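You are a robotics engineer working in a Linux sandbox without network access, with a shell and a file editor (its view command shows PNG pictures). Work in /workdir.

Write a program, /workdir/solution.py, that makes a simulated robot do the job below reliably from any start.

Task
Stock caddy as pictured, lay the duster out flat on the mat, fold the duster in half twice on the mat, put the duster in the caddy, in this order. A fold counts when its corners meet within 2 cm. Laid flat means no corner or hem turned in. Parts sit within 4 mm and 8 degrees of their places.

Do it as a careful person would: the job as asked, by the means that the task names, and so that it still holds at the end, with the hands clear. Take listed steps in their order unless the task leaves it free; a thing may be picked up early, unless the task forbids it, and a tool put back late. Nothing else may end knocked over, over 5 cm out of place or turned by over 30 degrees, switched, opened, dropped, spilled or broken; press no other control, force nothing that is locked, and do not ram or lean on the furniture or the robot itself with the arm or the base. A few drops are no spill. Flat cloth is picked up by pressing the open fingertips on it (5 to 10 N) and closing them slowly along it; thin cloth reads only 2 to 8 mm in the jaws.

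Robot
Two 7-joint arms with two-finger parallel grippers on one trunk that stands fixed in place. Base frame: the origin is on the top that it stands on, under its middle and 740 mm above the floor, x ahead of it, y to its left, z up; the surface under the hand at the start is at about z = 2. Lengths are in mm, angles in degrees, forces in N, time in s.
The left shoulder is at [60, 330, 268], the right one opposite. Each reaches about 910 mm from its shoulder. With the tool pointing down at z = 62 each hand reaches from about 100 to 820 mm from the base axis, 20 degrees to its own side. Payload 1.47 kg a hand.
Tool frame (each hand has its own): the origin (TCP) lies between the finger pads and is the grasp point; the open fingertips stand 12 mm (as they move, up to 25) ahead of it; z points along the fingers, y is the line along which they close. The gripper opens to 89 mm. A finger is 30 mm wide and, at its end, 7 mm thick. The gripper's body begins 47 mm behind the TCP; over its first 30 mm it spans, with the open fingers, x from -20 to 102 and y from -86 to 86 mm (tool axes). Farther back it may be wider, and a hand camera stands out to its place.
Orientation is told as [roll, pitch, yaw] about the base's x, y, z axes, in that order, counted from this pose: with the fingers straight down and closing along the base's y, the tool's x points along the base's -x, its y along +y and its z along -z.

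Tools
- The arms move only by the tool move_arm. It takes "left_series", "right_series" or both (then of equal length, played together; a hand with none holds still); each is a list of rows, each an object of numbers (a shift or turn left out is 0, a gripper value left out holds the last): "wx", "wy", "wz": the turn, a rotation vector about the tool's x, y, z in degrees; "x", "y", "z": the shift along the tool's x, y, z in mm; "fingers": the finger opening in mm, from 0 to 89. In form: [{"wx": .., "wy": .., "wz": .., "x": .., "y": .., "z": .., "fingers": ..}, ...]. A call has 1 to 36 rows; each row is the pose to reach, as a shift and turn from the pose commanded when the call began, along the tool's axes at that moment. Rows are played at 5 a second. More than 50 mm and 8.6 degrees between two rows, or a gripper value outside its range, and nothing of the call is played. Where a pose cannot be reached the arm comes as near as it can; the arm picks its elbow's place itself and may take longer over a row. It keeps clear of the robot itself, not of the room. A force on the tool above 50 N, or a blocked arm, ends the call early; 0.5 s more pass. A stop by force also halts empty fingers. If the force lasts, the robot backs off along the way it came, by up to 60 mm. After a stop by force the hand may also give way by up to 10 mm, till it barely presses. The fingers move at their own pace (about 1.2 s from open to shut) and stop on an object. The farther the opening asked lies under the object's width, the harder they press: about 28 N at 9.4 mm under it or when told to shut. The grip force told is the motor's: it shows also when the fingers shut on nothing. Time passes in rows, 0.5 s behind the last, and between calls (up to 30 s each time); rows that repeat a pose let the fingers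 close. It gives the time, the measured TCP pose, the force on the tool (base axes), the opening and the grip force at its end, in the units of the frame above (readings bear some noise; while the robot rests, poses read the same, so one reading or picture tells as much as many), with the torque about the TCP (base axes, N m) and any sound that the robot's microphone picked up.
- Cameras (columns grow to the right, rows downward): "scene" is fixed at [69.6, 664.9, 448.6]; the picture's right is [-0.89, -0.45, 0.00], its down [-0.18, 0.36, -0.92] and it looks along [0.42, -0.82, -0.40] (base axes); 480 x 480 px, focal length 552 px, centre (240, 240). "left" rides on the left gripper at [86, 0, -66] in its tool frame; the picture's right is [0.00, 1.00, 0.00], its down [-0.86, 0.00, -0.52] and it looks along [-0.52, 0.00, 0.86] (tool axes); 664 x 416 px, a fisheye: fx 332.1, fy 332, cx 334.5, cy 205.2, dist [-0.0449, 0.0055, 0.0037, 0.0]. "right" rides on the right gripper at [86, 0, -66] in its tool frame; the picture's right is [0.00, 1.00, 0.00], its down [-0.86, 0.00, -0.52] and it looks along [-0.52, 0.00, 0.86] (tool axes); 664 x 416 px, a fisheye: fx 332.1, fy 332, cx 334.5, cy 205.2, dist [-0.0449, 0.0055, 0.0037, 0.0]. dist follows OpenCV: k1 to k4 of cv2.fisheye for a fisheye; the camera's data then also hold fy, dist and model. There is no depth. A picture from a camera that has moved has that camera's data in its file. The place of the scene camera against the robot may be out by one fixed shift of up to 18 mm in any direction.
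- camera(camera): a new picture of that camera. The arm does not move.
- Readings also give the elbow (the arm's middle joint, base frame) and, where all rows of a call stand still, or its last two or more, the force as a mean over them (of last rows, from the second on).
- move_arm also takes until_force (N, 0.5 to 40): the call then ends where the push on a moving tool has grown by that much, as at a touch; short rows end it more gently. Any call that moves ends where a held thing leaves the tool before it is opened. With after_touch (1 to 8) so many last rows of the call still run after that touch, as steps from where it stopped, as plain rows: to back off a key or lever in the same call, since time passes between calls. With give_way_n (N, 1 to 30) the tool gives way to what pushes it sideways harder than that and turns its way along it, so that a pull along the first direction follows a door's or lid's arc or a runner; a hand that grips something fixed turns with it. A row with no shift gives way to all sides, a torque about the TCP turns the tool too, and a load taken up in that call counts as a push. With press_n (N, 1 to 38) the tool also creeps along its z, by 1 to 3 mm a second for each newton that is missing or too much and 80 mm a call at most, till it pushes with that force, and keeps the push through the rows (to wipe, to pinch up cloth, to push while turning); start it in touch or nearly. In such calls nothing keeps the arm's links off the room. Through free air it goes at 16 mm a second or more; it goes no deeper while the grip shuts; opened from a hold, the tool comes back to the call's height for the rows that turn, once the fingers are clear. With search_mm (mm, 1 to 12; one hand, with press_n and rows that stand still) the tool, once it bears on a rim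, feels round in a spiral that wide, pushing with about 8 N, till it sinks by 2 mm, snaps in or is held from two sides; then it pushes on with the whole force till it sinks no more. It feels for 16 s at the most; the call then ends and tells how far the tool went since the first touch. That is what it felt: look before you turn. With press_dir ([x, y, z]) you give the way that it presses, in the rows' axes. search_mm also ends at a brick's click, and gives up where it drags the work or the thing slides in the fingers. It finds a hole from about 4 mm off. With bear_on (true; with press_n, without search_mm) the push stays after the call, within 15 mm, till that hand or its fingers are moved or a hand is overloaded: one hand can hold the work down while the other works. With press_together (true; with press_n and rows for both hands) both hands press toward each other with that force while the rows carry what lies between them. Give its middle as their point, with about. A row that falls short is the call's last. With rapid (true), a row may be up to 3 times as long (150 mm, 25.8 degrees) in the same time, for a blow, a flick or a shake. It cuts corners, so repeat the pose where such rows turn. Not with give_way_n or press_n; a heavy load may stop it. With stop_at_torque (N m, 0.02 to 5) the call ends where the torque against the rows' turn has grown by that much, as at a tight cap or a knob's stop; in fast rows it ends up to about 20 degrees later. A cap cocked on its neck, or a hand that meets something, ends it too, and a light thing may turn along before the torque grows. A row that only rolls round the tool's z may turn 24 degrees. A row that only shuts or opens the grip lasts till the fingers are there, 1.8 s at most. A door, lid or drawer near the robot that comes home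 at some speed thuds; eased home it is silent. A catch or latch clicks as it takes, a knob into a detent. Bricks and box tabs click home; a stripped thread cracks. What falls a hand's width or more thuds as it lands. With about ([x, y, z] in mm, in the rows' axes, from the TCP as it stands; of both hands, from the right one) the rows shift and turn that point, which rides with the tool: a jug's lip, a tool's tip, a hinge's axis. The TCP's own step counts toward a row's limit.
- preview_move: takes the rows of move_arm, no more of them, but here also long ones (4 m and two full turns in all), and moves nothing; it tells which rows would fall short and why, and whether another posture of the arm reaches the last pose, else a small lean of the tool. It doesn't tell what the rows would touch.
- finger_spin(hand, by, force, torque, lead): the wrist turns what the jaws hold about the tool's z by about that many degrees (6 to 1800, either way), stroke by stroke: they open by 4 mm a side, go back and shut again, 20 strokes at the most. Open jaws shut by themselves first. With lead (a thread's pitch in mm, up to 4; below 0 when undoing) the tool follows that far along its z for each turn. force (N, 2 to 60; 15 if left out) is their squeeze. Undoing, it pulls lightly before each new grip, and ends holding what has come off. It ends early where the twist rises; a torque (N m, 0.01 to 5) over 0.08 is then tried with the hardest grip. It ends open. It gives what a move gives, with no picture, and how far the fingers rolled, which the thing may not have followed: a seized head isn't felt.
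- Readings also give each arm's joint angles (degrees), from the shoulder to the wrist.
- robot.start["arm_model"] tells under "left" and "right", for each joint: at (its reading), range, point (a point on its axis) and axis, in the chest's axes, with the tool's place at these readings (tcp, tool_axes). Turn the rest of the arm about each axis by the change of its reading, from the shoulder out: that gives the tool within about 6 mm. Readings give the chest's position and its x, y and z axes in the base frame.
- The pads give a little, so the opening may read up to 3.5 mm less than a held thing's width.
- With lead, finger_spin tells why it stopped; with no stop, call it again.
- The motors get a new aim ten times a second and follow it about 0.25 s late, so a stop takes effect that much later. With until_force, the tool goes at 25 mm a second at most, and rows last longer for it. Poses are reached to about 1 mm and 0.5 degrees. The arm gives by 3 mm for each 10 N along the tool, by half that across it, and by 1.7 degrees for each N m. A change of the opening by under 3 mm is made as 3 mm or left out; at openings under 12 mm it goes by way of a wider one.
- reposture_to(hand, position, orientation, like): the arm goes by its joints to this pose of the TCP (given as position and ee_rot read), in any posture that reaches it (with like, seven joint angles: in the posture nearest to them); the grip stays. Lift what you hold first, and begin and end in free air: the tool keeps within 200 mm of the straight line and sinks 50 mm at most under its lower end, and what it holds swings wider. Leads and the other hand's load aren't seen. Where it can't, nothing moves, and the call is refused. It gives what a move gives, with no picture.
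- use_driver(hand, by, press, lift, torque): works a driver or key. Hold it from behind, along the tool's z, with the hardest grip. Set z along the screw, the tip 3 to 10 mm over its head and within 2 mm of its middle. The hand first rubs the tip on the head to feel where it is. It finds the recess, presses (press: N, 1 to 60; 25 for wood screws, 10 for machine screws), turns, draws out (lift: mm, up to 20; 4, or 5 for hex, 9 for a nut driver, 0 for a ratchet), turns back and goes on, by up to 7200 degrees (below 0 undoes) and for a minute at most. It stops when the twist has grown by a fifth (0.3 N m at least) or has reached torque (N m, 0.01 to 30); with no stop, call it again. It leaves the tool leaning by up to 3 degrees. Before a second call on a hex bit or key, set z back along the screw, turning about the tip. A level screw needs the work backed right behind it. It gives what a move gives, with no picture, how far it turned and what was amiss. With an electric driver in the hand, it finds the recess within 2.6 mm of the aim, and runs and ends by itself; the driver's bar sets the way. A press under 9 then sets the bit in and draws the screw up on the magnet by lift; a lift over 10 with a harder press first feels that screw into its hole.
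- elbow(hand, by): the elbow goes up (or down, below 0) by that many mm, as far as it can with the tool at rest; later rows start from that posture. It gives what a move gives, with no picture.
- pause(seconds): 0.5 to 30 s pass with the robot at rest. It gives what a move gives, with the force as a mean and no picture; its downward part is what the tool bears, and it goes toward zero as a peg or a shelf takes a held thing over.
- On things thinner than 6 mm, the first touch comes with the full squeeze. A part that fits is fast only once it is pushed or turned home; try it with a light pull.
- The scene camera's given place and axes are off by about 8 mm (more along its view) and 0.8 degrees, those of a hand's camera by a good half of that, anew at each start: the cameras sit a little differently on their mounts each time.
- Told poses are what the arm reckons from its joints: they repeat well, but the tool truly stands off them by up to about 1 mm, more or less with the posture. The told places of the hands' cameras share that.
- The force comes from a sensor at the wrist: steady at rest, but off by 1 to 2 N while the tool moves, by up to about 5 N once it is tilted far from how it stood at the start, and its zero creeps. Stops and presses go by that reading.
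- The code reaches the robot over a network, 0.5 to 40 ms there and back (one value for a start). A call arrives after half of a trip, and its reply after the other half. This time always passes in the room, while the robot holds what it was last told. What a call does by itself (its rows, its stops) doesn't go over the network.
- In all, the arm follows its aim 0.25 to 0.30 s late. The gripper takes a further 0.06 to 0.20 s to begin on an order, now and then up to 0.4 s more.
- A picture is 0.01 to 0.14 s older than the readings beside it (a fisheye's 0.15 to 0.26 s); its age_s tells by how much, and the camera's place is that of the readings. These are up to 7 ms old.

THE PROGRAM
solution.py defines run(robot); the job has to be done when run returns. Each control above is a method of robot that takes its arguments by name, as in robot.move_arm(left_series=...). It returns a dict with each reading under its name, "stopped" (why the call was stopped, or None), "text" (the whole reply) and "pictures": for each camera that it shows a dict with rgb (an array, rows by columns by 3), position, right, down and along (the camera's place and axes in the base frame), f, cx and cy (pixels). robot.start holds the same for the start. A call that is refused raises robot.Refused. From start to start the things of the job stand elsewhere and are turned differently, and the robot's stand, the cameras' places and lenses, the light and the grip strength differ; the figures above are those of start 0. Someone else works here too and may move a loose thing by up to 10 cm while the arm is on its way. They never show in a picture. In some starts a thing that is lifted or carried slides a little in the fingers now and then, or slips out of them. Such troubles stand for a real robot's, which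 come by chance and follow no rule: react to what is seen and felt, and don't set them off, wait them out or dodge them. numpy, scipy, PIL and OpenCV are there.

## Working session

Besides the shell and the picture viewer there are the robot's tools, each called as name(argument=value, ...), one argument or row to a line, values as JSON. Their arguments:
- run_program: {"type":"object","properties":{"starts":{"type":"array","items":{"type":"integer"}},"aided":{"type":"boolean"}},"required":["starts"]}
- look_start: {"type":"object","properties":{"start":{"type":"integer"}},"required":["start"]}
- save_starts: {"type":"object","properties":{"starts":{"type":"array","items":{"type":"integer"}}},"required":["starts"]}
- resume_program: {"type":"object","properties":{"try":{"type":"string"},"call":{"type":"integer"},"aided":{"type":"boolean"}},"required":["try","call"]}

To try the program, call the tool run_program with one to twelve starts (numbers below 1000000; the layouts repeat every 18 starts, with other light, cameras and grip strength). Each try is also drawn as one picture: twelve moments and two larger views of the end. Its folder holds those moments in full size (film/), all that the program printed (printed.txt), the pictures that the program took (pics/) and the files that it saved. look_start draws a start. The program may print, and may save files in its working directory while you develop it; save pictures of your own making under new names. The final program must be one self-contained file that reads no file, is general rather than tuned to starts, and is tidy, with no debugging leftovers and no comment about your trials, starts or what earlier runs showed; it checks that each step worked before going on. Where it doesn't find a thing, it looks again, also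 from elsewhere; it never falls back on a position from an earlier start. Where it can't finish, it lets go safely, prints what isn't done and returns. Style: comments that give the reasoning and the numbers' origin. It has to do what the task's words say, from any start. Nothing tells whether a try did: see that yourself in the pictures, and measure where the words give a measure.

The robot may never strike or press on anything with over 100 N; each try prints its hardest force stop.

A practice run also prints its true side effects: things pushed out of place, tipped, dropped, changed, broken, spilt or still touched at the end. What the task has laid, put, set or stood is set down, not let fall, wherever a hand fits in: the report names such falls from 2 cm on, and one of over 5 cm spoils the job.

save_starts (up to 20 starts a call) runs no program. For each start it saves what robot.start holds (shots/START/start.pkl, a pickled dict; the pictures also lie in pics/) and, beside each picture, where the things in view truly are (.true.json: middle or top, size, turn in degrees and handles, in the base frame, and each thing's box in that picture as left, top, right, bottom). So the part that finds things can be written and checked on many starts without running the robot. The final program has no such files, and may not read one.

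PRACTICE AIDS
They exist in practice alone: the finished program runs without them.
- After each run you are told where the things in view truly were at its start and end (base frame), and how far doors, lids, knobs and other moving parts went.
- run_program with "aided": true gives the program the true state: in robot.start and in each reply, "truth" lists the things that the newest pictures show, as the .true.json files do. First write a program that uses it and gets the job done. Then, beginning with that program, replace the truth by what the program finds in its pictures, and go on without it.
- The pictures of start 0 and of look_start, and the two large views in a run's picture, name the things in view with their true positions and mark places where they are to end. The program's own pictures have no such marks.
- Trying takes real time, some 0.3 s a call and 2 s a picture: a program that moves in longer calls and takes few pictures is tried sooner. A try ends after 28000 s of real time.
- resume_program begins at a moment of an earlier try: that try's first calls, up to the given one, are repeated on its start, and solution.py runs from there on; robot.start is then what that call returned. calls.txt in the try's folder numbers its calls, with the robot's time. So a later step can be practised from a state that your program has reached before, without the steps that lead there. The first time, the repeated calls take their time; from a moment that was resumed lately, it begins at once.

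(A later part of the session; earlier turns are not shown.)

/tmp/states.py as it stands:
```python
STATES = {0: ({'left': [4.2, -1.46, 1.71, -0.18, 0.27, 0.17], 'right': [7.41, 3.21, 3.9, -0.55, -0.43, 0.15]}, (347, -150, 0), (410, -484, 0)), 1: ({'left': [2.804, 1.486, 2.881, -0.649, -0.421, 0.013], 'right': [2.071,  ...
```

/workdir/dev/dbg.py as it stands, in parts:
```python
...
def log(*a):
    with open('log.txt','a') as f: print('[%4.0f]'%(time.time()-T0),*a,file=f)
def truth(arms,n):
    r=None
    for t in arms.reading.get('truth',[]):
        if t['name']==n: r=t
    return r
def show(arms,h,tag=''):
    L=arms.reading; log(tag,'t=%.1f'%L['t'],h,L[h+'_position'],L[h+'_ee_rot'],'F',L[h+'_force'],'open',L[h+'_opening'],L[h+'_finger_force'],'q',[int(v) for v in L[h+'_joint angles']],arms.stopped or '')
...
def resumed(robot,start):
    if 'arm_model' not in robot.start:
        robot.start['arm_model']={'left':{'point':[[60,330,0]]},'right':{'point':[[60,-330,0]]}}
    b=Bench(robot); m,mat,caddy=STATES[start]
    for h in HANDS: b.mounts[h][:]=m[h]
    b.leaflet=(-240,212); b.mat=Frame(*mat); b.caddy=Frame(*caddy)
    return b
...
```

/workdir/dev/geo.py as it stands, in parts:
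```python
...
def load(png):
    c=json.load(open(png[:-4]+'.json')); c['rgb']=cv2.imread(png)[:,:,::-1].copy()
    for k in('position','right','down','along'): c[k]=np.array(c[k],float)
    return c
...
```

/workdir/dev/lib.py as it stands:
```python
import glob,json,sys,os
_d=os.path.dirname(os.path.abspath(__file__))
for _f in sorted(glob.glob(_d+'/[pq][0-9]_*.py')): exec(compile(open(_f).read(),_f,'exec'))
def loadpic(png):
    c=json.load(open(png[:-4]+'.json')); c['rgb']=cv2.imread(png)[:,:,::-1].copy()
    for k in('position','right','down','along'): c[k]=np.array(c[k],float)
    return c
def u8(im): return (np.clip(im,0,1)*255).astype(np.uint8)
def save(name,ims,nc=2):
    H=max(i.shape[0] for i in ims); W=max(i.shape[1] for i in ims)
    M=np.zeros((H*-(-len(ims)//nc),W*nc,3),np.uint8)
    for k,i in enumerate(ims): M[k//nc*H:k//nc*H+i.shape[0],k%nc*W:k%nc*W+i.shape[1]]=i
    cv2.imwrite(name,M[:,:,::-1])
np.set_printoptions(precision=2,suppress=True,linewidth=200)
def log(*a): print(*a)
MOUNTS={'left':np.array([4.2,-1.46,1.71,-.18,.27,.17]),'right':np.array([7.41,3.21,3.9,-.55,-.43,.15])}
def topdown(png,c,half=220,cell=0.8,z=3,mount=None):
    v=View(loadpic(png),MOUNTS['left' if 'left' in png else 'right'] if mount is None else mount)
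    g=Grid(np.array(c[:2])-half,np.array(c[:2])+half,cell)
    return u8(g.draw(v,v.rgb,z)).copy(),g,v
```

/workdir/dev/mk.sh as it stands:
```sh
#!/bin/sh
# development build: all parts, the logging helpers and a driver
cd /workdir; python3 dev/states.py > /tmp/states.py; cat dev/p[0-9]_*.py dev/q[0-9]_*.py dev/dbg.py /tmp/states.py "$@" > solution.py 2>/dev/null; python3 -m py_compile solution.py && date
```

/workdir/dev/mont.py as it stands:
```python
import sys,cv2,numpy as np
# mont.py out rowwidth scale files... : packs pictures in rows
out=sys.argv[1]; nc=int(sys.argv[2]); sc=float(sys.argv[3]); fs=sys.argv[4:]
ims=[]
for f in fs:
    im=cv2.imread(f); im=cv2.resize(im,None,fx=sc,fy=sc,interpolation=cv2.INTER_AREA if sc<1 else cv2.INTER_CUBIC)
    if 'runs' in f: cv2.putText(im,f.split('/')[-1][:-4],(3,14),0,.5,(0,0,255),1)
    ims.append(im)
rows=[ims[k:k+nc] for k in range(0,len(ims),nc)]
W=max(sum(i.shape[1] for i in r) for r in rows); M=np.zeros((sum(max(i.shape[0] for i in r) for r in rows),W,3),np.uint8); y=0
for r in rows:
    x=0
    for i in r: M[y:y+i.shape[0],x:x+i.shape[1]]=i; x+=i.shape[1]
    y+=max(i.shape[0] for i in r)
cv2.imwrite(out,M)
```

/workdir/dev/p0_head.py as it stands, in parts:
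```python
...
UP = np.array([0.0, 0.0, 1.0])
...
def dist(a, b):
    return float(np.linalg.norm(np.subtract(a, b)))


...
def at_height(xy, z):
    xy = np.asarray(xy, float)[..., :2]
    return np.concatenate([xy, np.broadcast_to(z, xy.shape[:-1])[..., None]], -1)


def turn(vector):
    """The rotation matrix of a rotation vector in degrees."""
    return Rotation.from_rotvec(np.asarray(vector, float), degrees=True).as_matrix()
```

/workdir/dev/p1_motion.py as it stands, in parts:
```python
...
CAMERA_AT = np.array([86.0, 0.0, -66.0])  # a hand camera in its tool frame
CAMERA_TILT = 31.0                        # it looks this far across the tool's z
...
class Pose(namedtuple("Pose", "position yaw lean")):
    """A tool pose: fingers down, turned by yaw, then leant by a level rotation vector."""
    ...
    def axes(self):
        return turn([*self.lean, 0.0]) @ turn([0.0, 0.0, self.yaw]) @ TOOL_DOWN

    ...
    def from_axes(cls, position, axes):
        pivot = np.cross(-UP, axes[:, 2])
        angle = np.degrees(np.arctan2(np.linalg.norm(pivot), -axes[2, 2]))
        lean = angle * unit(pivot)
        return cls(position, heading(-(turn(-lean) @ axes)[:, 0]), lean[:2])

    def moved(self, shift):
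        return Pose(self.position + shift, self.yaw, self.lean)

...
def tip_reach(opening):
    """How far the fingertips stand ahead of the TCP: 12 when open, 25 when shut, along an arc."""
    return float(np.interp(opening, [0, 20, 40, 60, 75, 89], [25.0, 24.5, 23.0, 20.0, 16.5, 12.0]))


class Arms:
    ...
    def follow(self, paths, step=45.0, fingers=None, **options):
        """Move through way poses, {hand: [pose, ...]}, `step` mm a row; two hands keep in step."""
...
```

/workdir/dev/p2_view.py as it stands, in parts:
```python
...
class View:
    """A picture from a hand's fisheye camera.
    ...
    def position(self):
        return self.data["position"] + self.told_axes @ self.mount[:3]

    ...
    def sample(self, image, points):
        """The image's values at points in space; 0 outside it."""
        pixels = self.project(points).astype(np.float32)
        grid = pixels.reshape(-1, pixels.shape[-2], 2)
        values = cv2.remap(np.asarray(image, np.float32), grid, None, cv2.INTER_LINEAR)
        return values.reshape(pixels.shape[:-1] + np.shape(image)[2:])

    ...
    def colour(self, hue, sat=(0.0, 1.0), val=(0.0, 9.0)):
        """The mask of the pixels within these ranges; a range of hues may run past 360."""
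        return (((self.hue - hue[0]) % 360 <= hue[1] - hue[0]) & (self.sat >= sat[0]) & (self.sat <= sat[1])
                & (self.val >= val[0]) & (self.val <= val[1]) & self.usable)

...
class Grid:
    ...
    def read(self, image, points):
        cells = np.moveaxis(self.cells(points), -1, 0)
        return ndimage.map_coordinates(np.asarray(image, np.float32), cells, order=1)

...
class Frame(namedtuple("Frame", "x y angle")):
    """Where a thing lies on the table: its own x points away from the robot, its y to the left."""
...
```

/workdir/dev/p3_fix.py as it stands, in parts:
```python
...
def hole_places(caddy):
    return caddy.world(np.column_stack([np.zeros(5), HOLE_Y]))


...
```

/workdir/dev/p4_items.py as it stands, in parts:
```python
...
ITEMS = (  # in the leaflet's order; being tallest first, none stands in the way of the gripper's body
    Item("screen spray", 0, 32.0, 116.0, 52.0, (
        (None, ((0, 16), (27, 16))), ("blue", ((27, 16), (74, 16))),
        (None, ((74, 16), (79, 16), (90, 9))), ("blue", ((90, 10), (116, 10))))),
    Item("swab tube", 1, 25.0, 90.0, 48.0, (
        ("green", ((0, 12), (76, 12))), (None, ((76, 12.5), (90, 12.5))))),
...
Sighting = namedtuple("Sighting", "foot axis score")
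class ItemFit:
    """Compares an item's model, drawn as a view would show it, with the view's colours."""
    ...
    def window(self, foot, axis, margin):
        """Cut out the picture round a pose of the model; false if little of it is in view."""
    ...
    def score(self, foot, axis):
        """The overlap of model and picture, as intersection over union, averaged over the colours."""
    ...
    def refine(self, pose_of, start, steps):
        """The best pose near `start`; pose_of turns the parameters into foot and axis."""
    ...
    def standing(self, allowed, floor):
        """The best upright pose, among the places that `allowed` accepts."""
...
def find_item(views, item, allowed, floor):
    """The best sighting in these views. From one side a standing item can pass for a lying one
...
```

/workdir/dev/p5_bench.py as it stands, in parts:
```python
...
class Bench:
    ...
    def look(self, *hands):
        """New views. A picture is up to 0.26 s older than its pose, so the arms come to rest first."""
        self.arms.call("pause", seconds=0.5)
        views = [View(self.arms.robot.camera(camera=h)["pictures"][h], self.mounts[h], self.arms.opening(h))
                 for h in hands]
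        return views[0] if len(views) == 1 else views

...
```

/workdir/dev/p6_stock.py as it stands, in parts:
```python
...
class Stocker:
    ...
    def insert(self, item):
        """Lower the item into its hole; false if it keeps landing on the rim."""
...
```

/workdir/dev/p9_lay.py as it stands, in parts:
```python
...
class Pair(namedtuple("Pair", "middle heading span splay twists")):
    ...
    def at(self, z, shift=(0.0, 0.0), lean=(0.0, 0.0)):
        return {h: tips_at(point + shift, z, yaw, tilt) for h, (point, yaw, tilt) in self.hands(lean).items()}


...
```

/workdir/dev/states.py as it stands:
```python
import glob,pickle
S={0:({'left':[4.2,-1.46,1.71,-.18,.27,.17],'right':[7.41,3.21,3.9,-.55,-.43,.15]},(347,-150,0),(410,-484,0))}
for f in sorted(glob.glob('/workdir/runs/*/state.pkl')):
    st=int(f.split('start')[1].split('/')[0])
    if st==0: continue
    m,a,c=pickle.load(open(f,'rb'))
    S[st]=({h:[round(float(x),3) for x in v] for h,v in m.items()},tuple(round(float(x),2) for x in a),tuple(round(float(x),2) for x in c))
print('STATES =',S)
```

```bash
cd /workdir; grep -B200 STOCKED runs/049_start10/log.txt | grep -vE "^.{7}(caddy|touch|push|squared|calib|seated)" | cut -c1-150 | head -24; echo; grep -A14 "shut t=67.5" runs/049_start5/log.txt | cut -c1-200; grep -nE "^ *(3[6-9]|4[0-6])\b" runs/049_start5/calls.txt | cut -c1-220; ls runs/049_start5/pics | grep png | head -40 | tr '\n' ' '
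```

```text
[  34] t 16.6 Frame(x=348.44098025787326, y=-151.23104440737694, angle=-0.013531842874221635) Frame(x=414.89035948089105, y=-475.1767403814715, angle=
[  41] plan screen spray right -200 room 16 False
[  56] plan screen spray right -200 room 17 True
[  65] shut t=35.6 right [439.6, 222.5, 74.4] [0.1, -0.2, 160.0] F [-0.1, 0.0, 0.1] open 31.7 28.3 q [32, 56, 39, 67, -34, 67, 91] 
[  88] plan swab tube left 240 room 25 False
[  96] plan swab tube left 240 room 24 True
[ 104] shut t=63.5 left [490.5, 236.0, 71.0] [-0.1, 0.0, -120.1] F [0.0, 0.2, -0.4] open 24.3 27.9 q [-4, 9, 16, 134, -4, 36, 75] 
[ 108] TROUBLE the left hand did not arrive: stopped in row 12 (left hand): the held thing left the tool; the commanded pose is now the measured one
[ 120]   see swab tube 0.89 [1.2 0.6] LYING
[ 120]   see putty pot 0.57 [-4.6 -0.1] LYING
[ 120] TROUBLE no hand can get at the swab tube
[ 126]   see swab tube 0.88 [1.5 1.1] LYING
[ 126] TROUBLE no hand can get at the swab tube
[ 131]   see swab tube 0.88 [1.4 1.1] LYING
[ 131] TROUBLE no hand can get at the swab tube
[ 137]   see swab tube 0.89 [1.2 0.6] LYING
[ 137]   see keyboard brush 0.71 [2.6 1.5] 
[ 137]   see putty pot 0.55 [-9.1 -0.6] LYING
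[ 137] TROUBLE no hand can get at the swab tube
[ 143]   see swab tube 0.89 [1.4 0.9] LYING
[ 143]   see keyboard brush 0.70 [2.6 1.3] 
[ 143]   see putty pot 0.57 [-7.1 -0.1] LYING
[ 143] TROUBLE no hand can get at the swab tube
[ 149]   see swab tube 0.89 [1.1 0.8] LYING

[ 108] shut t=67.5 right [455.0, -37.9, 72.5] [0.1, 0.1, 119.8] F [0.0, 0.0, 0.8] open 24.3 28.3 q [29, 17, 7, 122, -3, 40, 99] 
[ 121] caddy [-0.08 -0.37 -0.04] 99 0.11
[ 123] TROUBLE right hand did not arrive: out of reach
[ 136] set down t=81.2 right [399.7, -139.6, 94.7] [0.3, -0.3, 90.1] F [0.0, -0.2, 0.5] open 24.7 28.3 q [21, -2, 7, 143, 1, 38, 118] stopped in row 3 (right hand): the force on the tool changed by as
[ 139] plan swab tube right -240 room 117 False
[ 147]   see swab tube 0.95 [  2.2 -13.1] LYING
[ 147]   see keyboard brush 0.82 [2.9 4.7] 
[ 147] plan swab tube right -270 room 102 False
[ 152]   see swab tube 0.94 [  2.1 -13.9] LYING
[ 152]   see air blower 0.65 [2.4 7.4] 
[ 152]   see keyboard brush 0.53 [-510.6  -17.9] LYING
[ 152]   see putty pot 0.76 [3.1 8.6] 
[ 152] plan swab tube right -270 room 102 True
[ 164] shut t=99.7 right [401.2, -152.6, 29.8] [0.0, 0.2, 89.9] F [-0.3, 0.2, 1.0] open 23.6 27.8 q [19, 7, 7, 146, -2, 25, 119] 
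[ 179] set down t=110.5 right [409.5, -209.8, 30.0] [0.1, 0.1, -90.2] F [0.1, -0.3, 1.3] open 23.6 27.6 q [37, 5, -17, 149, 4, 24, -73] stopped in row 8 (right hand): the force on the tool changed by 
36:36 54.4 s move_arm
37:37 55.4 s pause
38:38 55.5 s camera
39:39 59.3 s move_arm
40:40 60.3 s pause
41:41 60.3 s camera
42:42 62.1 s move_arm
43:43 66.1 s move_arm
44:44 67.5 s move_arm
45:45 72.4 s move_arm
46:46 73.5 s pause
000_left.png 000_right.png 000_scene.png 004_left.png 006_right.png 009_left.png 010_right.png 014_left.png 015_right.png 018_left.png 019_right.png 024_right.png 033_right.png 046_right.png 050_right.png 058_right.png 069_right.png 072_right.png 090_right.png 106_right.png 122_right.png 138_right.png 151_right.png 158_right.png 166_right.png 169_right.png 176_right.png 185_right.png 189_right.png 197_right.png 205_right.png 208_right.png 216_right.png 219_right.png 231_right.png 244_right.png 251_right.png 258_right.png 264_left.png 282_left.png 
```

```bash
cd /workdir; sed -n 44,58p runs/049_start5/calls.txt; grep -A50 "shut t=99.7" runs/049_start5/log.txt | grep -E "see swab" | cut -c1-150; python3 dev/mont.py v/a.png 3 0.8 runs/049_start5/pics/{050,058,069,072,090,106,122,138,151}_right.png
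```

```text
44 67.5 s move_arm
45 72.4 s move_arm
46 73.5 s pause
47 73.5 s camera
48 74.9 s move_arm
49 78.7 s move_arm
50 80.1 s move_arm
51 81.2 s move_arm
52 82.4 s move_arm
53 83.5 s move_arm
54 86.1 s move_arm
55 87.2 s pause
56 87.2 s camera
57 89.4 s move_arm
58 90.4 s pause
[ 192]   see swab tube 0.94 [1.9 0.5] LYING
[ 236]   see swab tube 0.93 [  2.1 -14.8] LYING
[ 274]   see swab tube 0.93 [1.9 1.1] LYING
[ 317]   see swab tube 0.93 [2.2 2. ] LYING
```

View /workdir/v/a.png

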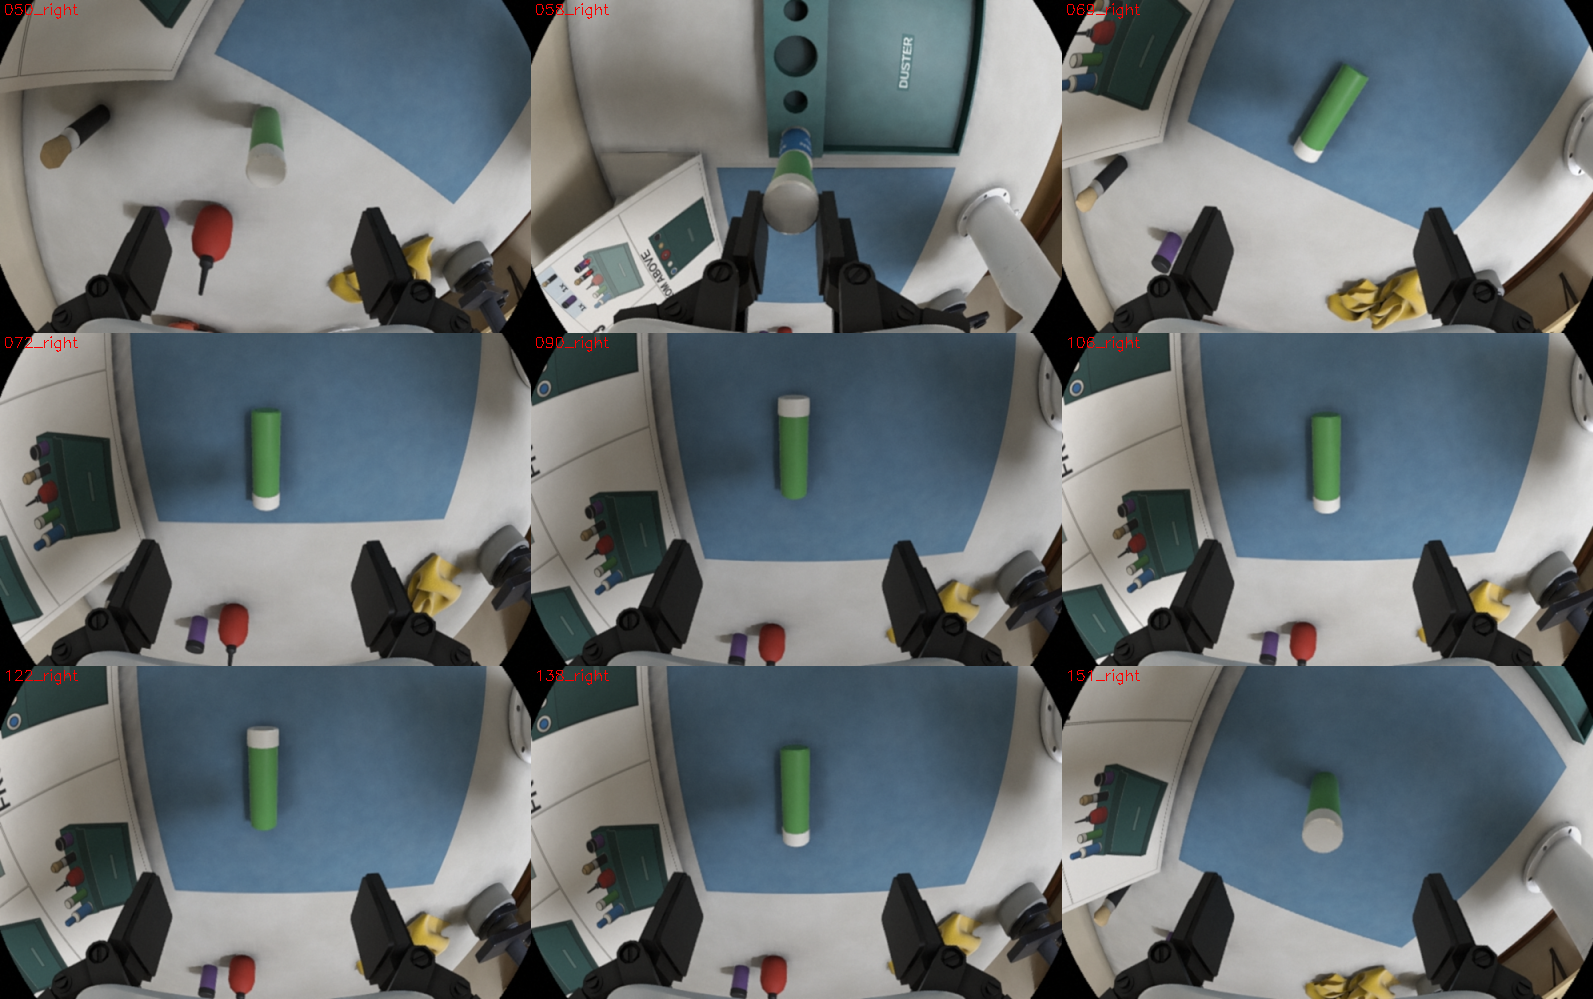

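```bash
cd /workdir; cat dev/p4_items.py; cat > dev/d3.py <<'E'
def drive(robot):
    b=resumed(robot,5); a=b.arms; h='right'
    show(a,h,'start'); log(truth(a,'swab tube'))
    for k in range(4):
        ok=a.follow({h:[a.aim[h].moved(UP*-26.5)]},step=30); show(a,h,str(ok)); log(a.reading['text'][:300])
        b.look(h); log(truth(a,'swab tube'))
E
sh dev/mk.sh dev/d3.py
```

```text
# ---------------------------------------------------------------------------------------------
# Finding the five items
# ---------------------------------------------------------------------------------------------

# Ranges of hue, saturation and value after white balance. The lower bounds of saturation lie
# about halfway between a colour and what it is seen against, so that patches keep their size.
COLOURS = {
    "blue": ((198, 226), (0.46, 1.0), (0.2, 9.0)),
    "green": ((85, 150), (0.2, 1.0), (0.15, 9.0)),
    "red": ((345, 375), (0.42, 1.0), (0.15, 9.0)),
    "tan": ((27, 47), (0.24, 0.52), (0.35, 9.0)),
    "purple": ((242, 295), (0.22, 1.0), (0.15, 9.0)),
    "black": ((0, 360), (0.0, 0.3), (0.0, 0.33)),
}

# Each item is a solid of revolution: its parts from the foot up as (colour, outline), an outline
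# being (height, radius) pairs measured in side views. The first coloured part is looked for first.
# The fingertips go down to `grip`: above the caddy's top when the item is home, and under 70 mm
# below the item's top, where the gripper's body begins.
Item = namedtuple("Item", "name hole width height grip parts")
ITEMS = (  # in the leaflet's order; being tallest first, none stands in the way of the gripper's body
    Item("screen spray", 0, 32.0, 116.0, 52.0, (
        (None, ((0, 16), (27, 16))), ("blue", ((27, 16), (74, 16))),
        (None, ((74, 16), (79, 16), (90, 9))), ("blue", ((90, 10), (116, 10))))),
    Item("swab tube", 1, 25.0, 90.0, 48.0, (
        ("green", ((0, 12), (76, 12))), (None, ((76, 12.5), (90, 12.5))))),
    Item("air blower", 2, 42.0, 108.0, 40.5, (
        ("red", ((0, 15), (5, 19), (13, 21), (38, 21), (52, 17), (65, 8))),
        ("black", ((65, 6.5), (73, 6.5))), ("black", ((73, 3.6), (108, 2))))),
    Item("keyboard brush", 3, 22.0, 96.0, 33.0, (
        ("black", ((0, 11), (56, 11))), (None, ((56, 10.5), (68, 9.5))),
        ("tan", ((68, 9), (86, 12), (96, 8))))),
    Item("putty pot", 4, 28.0, 60.0, 32.0, (
        ("purple", ((0, 14), (47, 14))), ("black", ((47, 14.5), (60, 14.5))))),
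)

Sighting = namedtuple("Sighting", "foot axis score")


class ItemFit:
    """Compares an item's model, drawn as a view would show it, with the view's colours."""

    ZOOM = 3  # the model is drawn finer than the picture, to be placed within a pixel

    def __init__(self, view, item):
        self.view, self.item = view, item
        self.colours = sorted({colour for colour, _ in item.parts if colour})
        self.masks = [cv2.GaussianBlur(view.colour(*COLOURS[c]).astype(np.float32), (0, 0), 0.7)
                      for c in self.colours]

    def outlines(self, foot, axis):
        """The parts' colours and outlines in the picture, the farthest part first."""
        across = unit(np.cross(axis, UP if abs(axis[2]) < 0.7 else [1.0, 0.0, 0.0]))
        ring = np.array([bearing(a) for a in range(0, 360, 15)]) @ [across, np.cross(axis, across)]
        eye = (self.view.position - foot) @ axis
        parts = sorted(self.item.parts, key=lambda part: -abs(np.mean(part[1], 0)[0] - eye))
        return [(colour, self.view.project(np.vstack([foot + z * axis + r * ring for z, r in outline])))
                for colour, outline in parts]

    def window(self, foot, axis, margin):
        """Cut out the picture round a pose of the model; false if little of it is in view."""
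        pixels = np.vstack([outline for _, outline in self.outlines(foot, axis)])
        margin = margin * self.view.data["f"] / dist(self.view.position, foot)
        self.low = np.maximum(pixels.min(0) - margin, 0).astype(int)
        high = np.minimum(pixels.max(0) + margin, self.view.val.shape[::-1]).astype(int)
        if (high - self.low).min() < 4:
            return False
        cut = np.s_[self.low[1]:high[1], self.low[0]:high[0]]
        self.known, *self.seen = (cv2.resize(image[cut].astype(np.float32), None, fx=self.ZOOM, fy=self.ZOOM)
                                  for image in (self.view.usable, *self.masks))
        return self.view.sees(foot + np.linspace(0, self.item.height, 8)[:, None] * axis).mean() > 0.6

    def score(self, foot, axis):
        """The overlap of model and picture, as intersection over union, averaged over the colours."""
        drawn = np.zeros(self.known.shape, np.uint8)
        for colour, outline in self.outlines(foot, axis):
            corners = cv2.convexHull((((outline - self.low + 0.5) * self.ZOOM - 0.5) * 16).astype(np.int32))
            cv2.fillConvexPoly(drawn, corners, self.colours.index(colour) + 1 if colour else 0, shift=4)
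        overlaps = []
        for k, seen in enumerate(self.seen):
            model = drawn == k + 1
            both = seen[model].sum()
            overlaps.append(both / (self.known[model].sum() + seen.sum() - both + 1.0))
        return float(np.mean(overlaps))

    def refine(self, pose_of, start, steps):
        """The best pose near `start`; pose_of turns the parameters into foot and axis."""
        best, steps = np.array(start, float), np.array(steps, float)
        for margin, scale in ((14.0, 1.0), (5.0, 0.25)):
            if not self.window(*pose_of(best), margin):
                return Sighting(*pose_of(best), 0.0)
            simplex = best + np.vstack([np.zeros(len(best)), np.diag(steps * scale)])
            fit = minimize(lambda p: -self.score(*pose_of(p)), best, method="Nelder-Mead",
                           options={"initial_simplex": simplex, "xatol": 0.4 * scale, "fatol": 1.0, "maxfev": 70})
            best = fit.x
        return Sighting(*pose_of(best), -fit.fun)

    def key_patches(self):
        """The patches of the item's telling colour: their pixels, and the height of such a part."""
        colour = next(colour for colour, _ in self.item.parts if colour not in (None, "black"))
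        heights = [z for c, outline in self.item.parts if c == colour for z, _ in outline]
        mask = cv2.dilate((self.masks[self.colours.index(colour)] > 0.5).astype(np.uint8), np.ones((3, 3)))
        for patch in patches(mask, 40)[:8]:
            yield np.argwhere(patch)[:, ::-1], np.mean(heights)

    def standing(self, allowed, floor):
        """The best upright pose, among the places that `allowed` accepts."""
        guesses = []
        for pixels, height in self.key_patches():
            for z in (height - 25, height, height + 25):
                foot = at_height(self.view.on_level(pixels.mean(0), z), 0.0)
                if allowed(foot) and self.window(foot, UP, 14.0):
                    guesses.append((self.score(foot, UP), foot))
        guesses.sort(key=lambda guess: -guess[0])
        return best_of(self.refine(lambda p, z=floor(foot): (at_height(p, z), UP), foot[:2], (6, 6))
                       for score, foot in guesses[:3] if score > 0.1)

    def lying(self, allowed, floor):
        """The best pose on its side, as after a fall."""
        guesses = []
        for pixels, height in self.key_patches():
            middle = self.view.on_level(pixels.mean(0), self.item.width / 2)

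            def pose_of(p, height=height, z=floor(middle) + self.item.width / 2):
                axis = at_height(bearing(p[2]), 0.0)
                return at_height(p, z) - height * axis, axis

            for start in ([*middle, angle] for angle in range(0, 360, 30)):
                if allowed(middle) and self.window(*pose_of(start), 14.0):
                    guesses.append((self.score(*pose_of(start)), pose_of, start))
        guesses.sort(key=lambda guess: -guess[0])
        return best_of(self.refine(pose_of, start, (6, 6, 15)) for score, pose_of, start in guesses[:3] if score > 0.15)


def best_of(sightings):
    return max(sightings, key=lambda sighting: sighting.score, default=Sighting(None, None, 0.0))


def find_item(views, item, allowed, floor):
    """The best sighting in these views. From one side a standing item can pass for a lying one
    farther off, so lying has to fit clearly better."""
    fits = [ItemFit(view, item) for view in views]
    upright = best_of(fit.standing(allowed, floor) for fit in fits)
    fallen = best_of(fit.lying(allowed, floor) for fit in fits if upright.score < 0.7)
    return fallen if fallen.score > max(upright.score, 0.4) + 0.12 else upright


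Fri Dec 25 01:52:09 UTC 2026
```

resume_program(
  try="049_start5",
  call=47,
  aided=true,
)

```text
start 5: the program ran to its end; ended at 81 s after 12 calls; force stops 0; side effects: swab tube is still touched; picture: runs/050_start5/film.png
truly, at the start (base frame, mm): screen spray middle [312.0, -22.0, 58.0], turned 38.0 degrees; swab tube middle [454.0, -39.0, 45.0], turned -116.0 degrees; air blower middle [446.0, 91.0, 54.0], turned -1.0 degrees; keyboard brush middle [609.0, 34.0, 48.0], turned -100.0 degrees; putty pot middle [508.0, 129.0, 30.0], turned 136.0 degrees; duster middle [162.0, 76.0, 20.0], its own corners [[237.0, 144.0, 1.0], [235.0, 60.0, 25.0], [74.0, 38.0, 2.0], [86.0, 127.0, 4.0]], 24% lying open; mat top [347.0, -250.0, 2.0], turned -90.0 degrees; caddy top [288.0, -575.0, 4.0], turned -90.0 degrees; leaflet middle [638.0, -245.0, 133.0], turned -91.0 degrees; caddy middle [317.0, -575.0, 15.0], turned -90.0 degrees
truly, at the end (base frame, mm): screen spray middle [414.0, -484.0, 62.0], turned 9.0 degrees; swab tube middle [416.0, -528.0, 74.0], turned -154.0 degrees; air blower middle [446.0, 91.0, 54.0], turned -1.0 degrees; keyboard brush middle [609.0, 34.0, 48.0], turned -100.0 degrees; putty pot middle [508.0, 129.0, 30.0], turned 136.0 degrees; duster middle [162.0, 76.0, 20.0], its own corners [[237.0, 144.0, 1.0], [235.0, 60.0, 25.0], [74.0, 38.0, 2.0], [86.0, 127.0, 4.0]], 24% lying open; mat top [347.0, -250.0, 2.0], turned -90.0 degrees; caddy top [288.0, -575.0, 4.0], turned -90.0 degrees; caddy middle [317.0, -575.0, 15.0], turned -90.0 degrees; red t-shirt middle [348.0, 487.0, 30.0], its own corners (two of the hem, then the upper outer ends) [[313.0, 498.0, 2.0], [323.0, 556.0, 2.0], [304.0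, 519.0, 23.0], [383.0, 487.0, 2.0]], the middle of its top edge [381.0, 551.0, 2.0], 21% lying open; leaflet middle [638.0, -245.0, 133.0], turned -91.0 degrees; black plug middle [339.0, -879.0, 6.0], turned -90.0 degrees; black video lead middle [264.0, -925.0, 3.0]
```

```bash
cd /workdir; R=$(ls -d runs/* | tail -1); cut -c1-330 $R/log.txt; python3 dev/mont.py v/a.png 3 0.8 $R/pics/*right.png runs/049_start5/pics/158_right.png
```

```text
[  90] start t=73.5 right [416.1, -528.3, 225.7] [0.1, -0.1, 90.3] F [0.4, 0.1, 0.5] open 24.7 27.1 q [1, -13, -28, 129, -7, 62, 66] 
[  90] {'name': 'swab tube', 'centre': [415.0, -525.0, 167.0], 'size': [25.0, 25.0, 90.0], 'yaw': -154.0, 'tilt': 20, 'foot_top_z': [119.0, 216.0]}
[  91] True t=74.3 right [416.3, -527.9, 198.7] [0.1, -0.1, 90.3] F [0.3, 0.3, 0.1] open 24.7 28.3 q [1, -11, -29, 132, -6, 57, 65] 
[  91] t: 74.3
left_position: [360.0, 480.0, 330.1]
left_ee_rot: [0.0, 0.2, -90.0]
left_force: [-0.2, -0.1, -0.1]
left_ft_torque: [0.01, -0.03, 0.0]
left_opening: 88.9
left_finger_force: 0.0
left_joint angles: [-32.1, -28.1, 4.4, 126.6, 1.9, 81.3, 61.5]
left_elbow: [-16.0, 278.1, 551.1]
right_position: [41
[  94] {'name': 'swab tube', 'centre': [415.0, -524.0, 141.0], 'size': [25.0, 25.0, 90.0], 'yaw': -154.0, 'tilt': 20, 'foot_top_z': [93.0, 189.0]}
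[  95] True t=76.1 right [416.5, -528.5, 172.8] [0.1, -0.1, 90.2] F [-0.1, -0.4, 0.7] open 24.7 27.8 q [1, -8, -29, 134, -5, 53, 65] 
[  95] t: 76.1
left_position: [360.0, 480.0, 330.1]
left_ee_rot: [0.0, 0.2, -90.0]
left_force: [-0.1, 0.0, -0.1]
left_ft_torque: [0.0, -0.02, 0.0]
left_opening: 88.9
left_finger_force: 0.0
left_joint angles: [-32.1, -28.1, 4.4, 126.6, 1.9, 81.3, 61.5]
left_elbow: [-16.0, 278.1, 551.1]
right_position: [416.
[  98] {'name': 'swab tube', 'centre': [415.0, -525.0, 114.0], 'size': [25.0, 25.0, 90.0], 'yaw': -154.0, 'tilt': 20, 'foot_top_z': [66.0, 162.0]}
[  99] True t=78.0 right [416.1, -528.7, 145.5] [0.1, -0.1, 90.3] F [0.1, -0.5, 0.3] open 24.7 28.4 q [1, -5, -30, 137, -4, 48, 63] 
[  99] t: 78.0
left_position: [360.0, 480.0, 330.1]
left_ee_rot: [0.0, 0.2, -90.0]
left_force: [-0.2, 0.1, -0.1]
left_ft_torque: [-0.01, -0.04, 0.0]
left_opening: 88.9
left_finger_force: 0.0
left_joint angles: [-32.1, -28.1, 4.4, 126.6, 1.9, 81.3, 61.5]
left_elbow: [-16.0, 278.1, 551.1]
right_position: [41
[ 102] {'name': 'swab tube', 'centre': [415.0, -525.0, 87.0], 'size': [25.0, 25.0, 90.0], 'yaw': -154.0, 'tilt': 19, 'foot_top_z': [39.0, 135.0]}
[ 103] False t=79.8 right [418.7, -533.4, 130.0] [-0.1, 0.6, 90.1] F [-3.7, -5.1, 19.2] open 25.1 27.8 q [1, -3, -30, 137, -3, 44, 62] 
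[ 103] t: 79.8
left_position: [359.9, 480.1, 330.0]
left_ee_rot: [0.0, 0.2, -90.0]
left_force: [-0.4, -0.2, 0.2]
left_ft_torque: [0.03, -0.06, 0.0]
left_opening: 88.9
left_finger_force: 0.0
left_joint angles: [-32.1, -28.1, 4.4, 126.6, 1.9, 81.3, 61.5]
left_elbow: [-16.0, 278.1, 551.1]
right_position: [418
[ 106] {'name': 'swab tube', 'centre': [416.0, -528.0, 74.0], 'size': [25.0, 25.0, 90.0], 'yaw': -154.0, 'tilt': 23, 'foot_top_z': [26.0, 122.0]}
```

View /workdir/v/a.png

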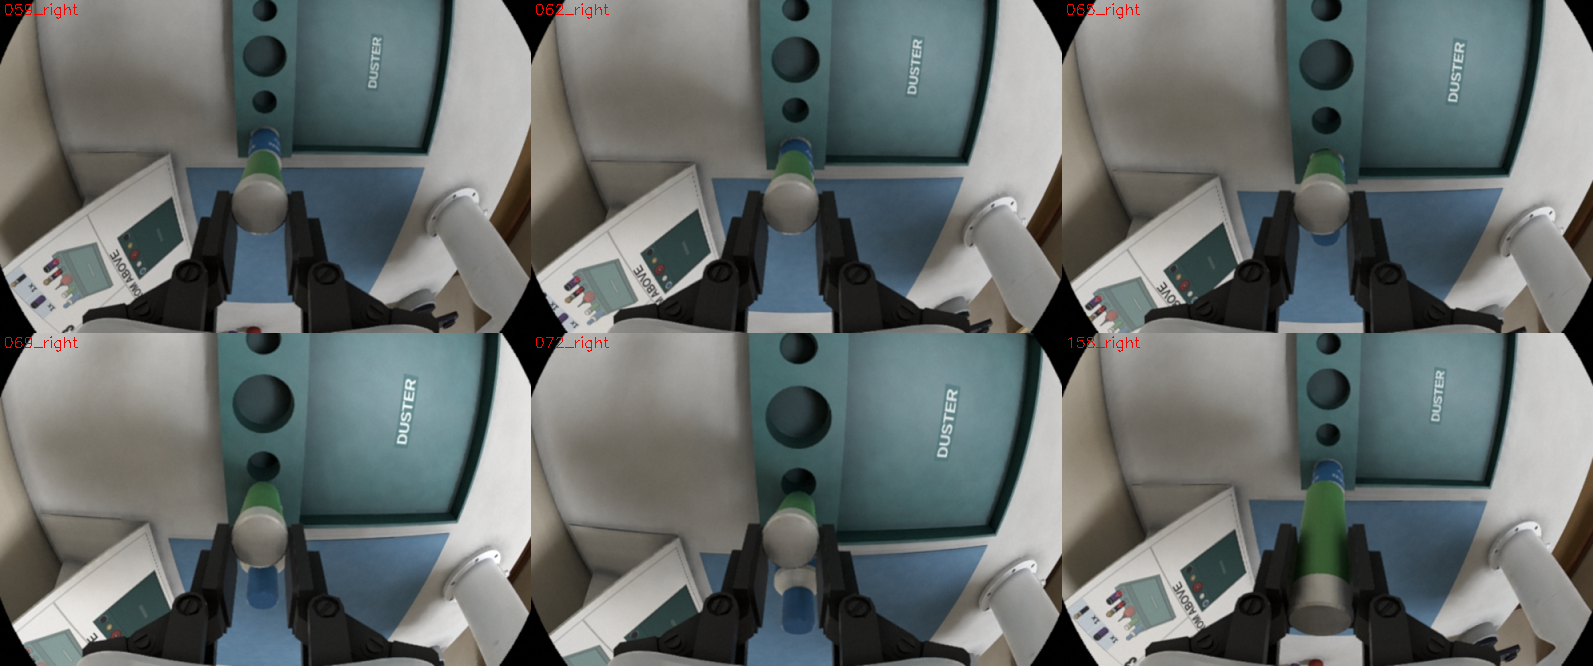

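```bash
cd /workdir; python3 - <<'E'
s=open('/workdir/dev/p4_items.py').read()
s=s.replace('''        return float(np.mean(overlaps))

''','''        return float(np.mean(overlaps)) - (0.1 * self.not_white(foot, axis) if axis[2] < 0.5 else 0.0)

    def not_white(self, foot, axis):
        """The share of the white parts that show a colour. On the mat this tells a lying tube's top from its foot."""
        heights = [np.mean(outline, 0)[0] for colour, outline in self.item.parts if colour is None]
        return float(np.mean(self.view.sample(self.view.sat, foot + np.outer(heights, axis)) > 0.22)) if heights else 0.0

''')
s=s.replace('''

def best_of(sightings):''','''
    def held(self, tool):
        """The best pose in the jaws, where it can slide along the pads and turn about the line between them.

        It has to fit clearly better than the pose in which the item was taken, or that one is given.
        """
        def pose_of(p):
            axis = turn(p[2] * tool.axes[:, 1]) @ -tool.axes[:, 2]
            return tool.position + p[0] * tool.axes[:, 0] - (grasp_height(self.item) + p[1]) * axis, axis

        self.window(*pose_of((0, 15, 0)), 40.0)
        starts = sorted(product((0,), (0, 12, 24, 36), (-24, -12, 0, 12, 24)), key=lambda p: -self.score(*pose_of(p)))
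        moved = best_of(self.refine(pose_of, start, (3, 6, 6)) for start in starts[:3])
        as_taken = self.refine(lambda p: pose_of((p[0], 0, 0)), (0,), (2,))
        self.dbg=(moved,as_taken)  #DBG
        return moved if moved.score > as_taken.score + 0.1 else Sighting(*pose_of((0, 0, 0)), as_taken.score)


def grasp_height(item):
    """The TCP's height over the foot of an item that is taken standing."""
    return item.grip + tip_reach(item.width)


def best_of(sightings):''')
open('/workdir/dev/p4_items.py','w').write(s)
E
cat > /tmp/t.py <<'E'
import sys; sys.path.insert(0,'dev')
from t5 import *
import time
# over-hole pictures: right camera, tool upright at yaw 90, high over the holes
for R in sys.argv[1:]:
    R='runs/'+R; st=R.split('start')[1]
    m,mat,cad=pickle.load(open(sorted(glob.glob(f'runs/*_start{st}/state.pkl'))[-1],'rb')); cad=Frame(*cad)
    out=[]
    for f in sorted(glob.glob(R+'/pics/*right.png')):
        c=loadpic(f); 
        to_camera = turn([0.0, CAMERA_TILT, 0.0]).T @ turn([0.0, 0.0, 90.0])
        A=np.column_stack([c[k] for k in('right','down','along')])@to_camera.T
        tool=Pose.from_axes(c['position']-A@CAMERA_AT,A)
        for it in ITEMS:
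            if dist(tool.position,at_height(hole_places(cad)[it.hole],4+150+grasp_height(it)))<9:
                fit=ItemFit(View(c,m['right'],it.width),it); t=time.time(); s=fit.held(tool); mv,at=fit.dbg
                out.append('%s %.2f/%.2f t%d s%d'%(it.name[:4],at.score,mv.score,np.degrees(np.arccos(mv.axis[2])),tool.position[2]-mv.foot[2]-grasp_height(it))+(' MOVED %s'%s.foot if s is mv else ''))
    print(R[5:],' | '.join(out))
E
python3 /tmp/t.py 049_start{3,4,5,6,9,10,11,12} 048_start{2,7,8} 044_start1
cat > /tmp/t2.py <<'E'
import sys; sys.path.insert(0,'dev')
from t5 import *
m=pickle.load(open('runs/049_start5/state.pkl','rb'))[0]
for k in '069 072 090 106 122 138'.split():
    s=find_item([View(loadpic(f'runs/049_start5/pics/{k}_right.png'),m['right'])],ITEMS[1],lambda p:p[0]<530,lambda p:2.); print(k,s)
E
python3 /tmp/t2.py
```

```text
049_start3 scre 0.79/0.80 t2 s2 | swab 0.96/0.98 t0 s0 | air  0.72/0.77 t10 s14 | keyb 0.77/0.77 t0 s0 | putt 0.84/0.87 t1 s4
049_start4 scre 0.78/0.78 t0 s0 | swab 0.96/0.98 t0 s1 | air  0.69/0.71 t2 s5
049_start5 scre 0.91/0.91 t0 s1 | swab 0.20/0.90 t19 s41 MOVED [ 416.55 -502.54  113.6 ] | swab 0.95/0.98 t0 s3 | air  0.67/0.69 t1 s3 | keyb 0.63/0.63 t3 s-9 | putt 0.85/0.88 t1 s5
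049_start6 scre 0.85/0.87 t2 s5 | swab 0.96/0.97 t0 s0 | air  0.62/0.67 t7 s18 | keyb 0.50/0.53 t5 s-14 | putt 0.81/0.84 t1 s4
049_start9 scre 0.83/0.83 t2 s4 | swab 0.97/0.98 t0 s0 | air  0.74/0.78 t5 s10 | keyb 0.79/0.79 t0 s-1 | putt 0.86/0.89 t0 s4
049_start10 scre 0.74/0.75 t0 s2 | air  0.76/0.79 t0 s4 | keyb 0.64/0.64 t1 s-2 | putt 0.86/0.91 t4 s6 | swab 0.92/0.94 t2 s-1
049_start11 scre 0.80/0.82 t7 s12 | swab 0.97/0.98 t0 s3 | air  0.67/0.73 t13 s19 | keyb 0.52/0.53 t4 s-13 | putt 0.78/0.81 t2 s6
049_start12 scre 0.79/0.80 t2 s2 | swab 0.93/0.95 t2 s-2 | air  0.67/0.69 t0 s2 | keyb 0.75/0.76 t3 s-4 | putt 0.87/0.89 t1 s3
048_start2 scre 0.87/0.87 t1 s1 | swab 0.95/0.98 t0 s3 | air  0.71/0.77 t8 s12 | keyb 0.66/0.68 t5 s-4 | putt 0.80/0.85 t0 s5
048_start7 scre 0.85/0.86 t1 s0 | swab 0.97/0.98 t0 s2 | air  0.61/0.67 t7 s10 | keyb 0.68/0.67 t0 s0 | putt 0.74/0.75 t1 s4
048_start8 scre 0.85/0.85 t0 s1 | swab 0.96/0.98 t0 s1 | air  0.64/0.65 t3 s-1 | keyb 0.87/0.87 t2 s-6 | putt 0.91/0.93 t1 s2
044_start1 scre 0.83/0.84 t1 s3 | swab 0.95/0.98 t0 s1 | air  0.74/0.79 t2 s8 | keyb 0.90/0.90 t1 s-1 | putt 0.91/0.95 t1 s5
069 Sighting(foot=array([ 401.19, -190.36,   14.5 ]), axis=array([-0.,  1.,  0.]), score=np.float64(0.9371904730796814))
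072 Sighting(foot=array([ 401.04, -189.56,   14.5 ]), axis=array([0., 1., 0.]), score=np.float64(0.928488552570343))
090 Sighting(foot=array([ 411.05, -170.47,   14.5 ]), axis=array([-0., -1.,  0.]), score=np.float64(0.9363924264907837))
106 Sighting(foot=array([ 410.3 , -243.36,   14.5 ]), axis=array([-0.01,  1.  ,  0.  ]), score=np.float64(0.9343574643135071))
122 Sighting(foot=array([ 410.82, -170.91,   14.5 ]), axis=array([ 0., -1.,  0.]), score=np.float64(0.9336090087890625))
138 Sighting(foot=array([ 410.29, -244.2 ,   14.5 ]), axis=array([-0.,  1.,  0.]), score=np.float64(0.9347239136695862))
```

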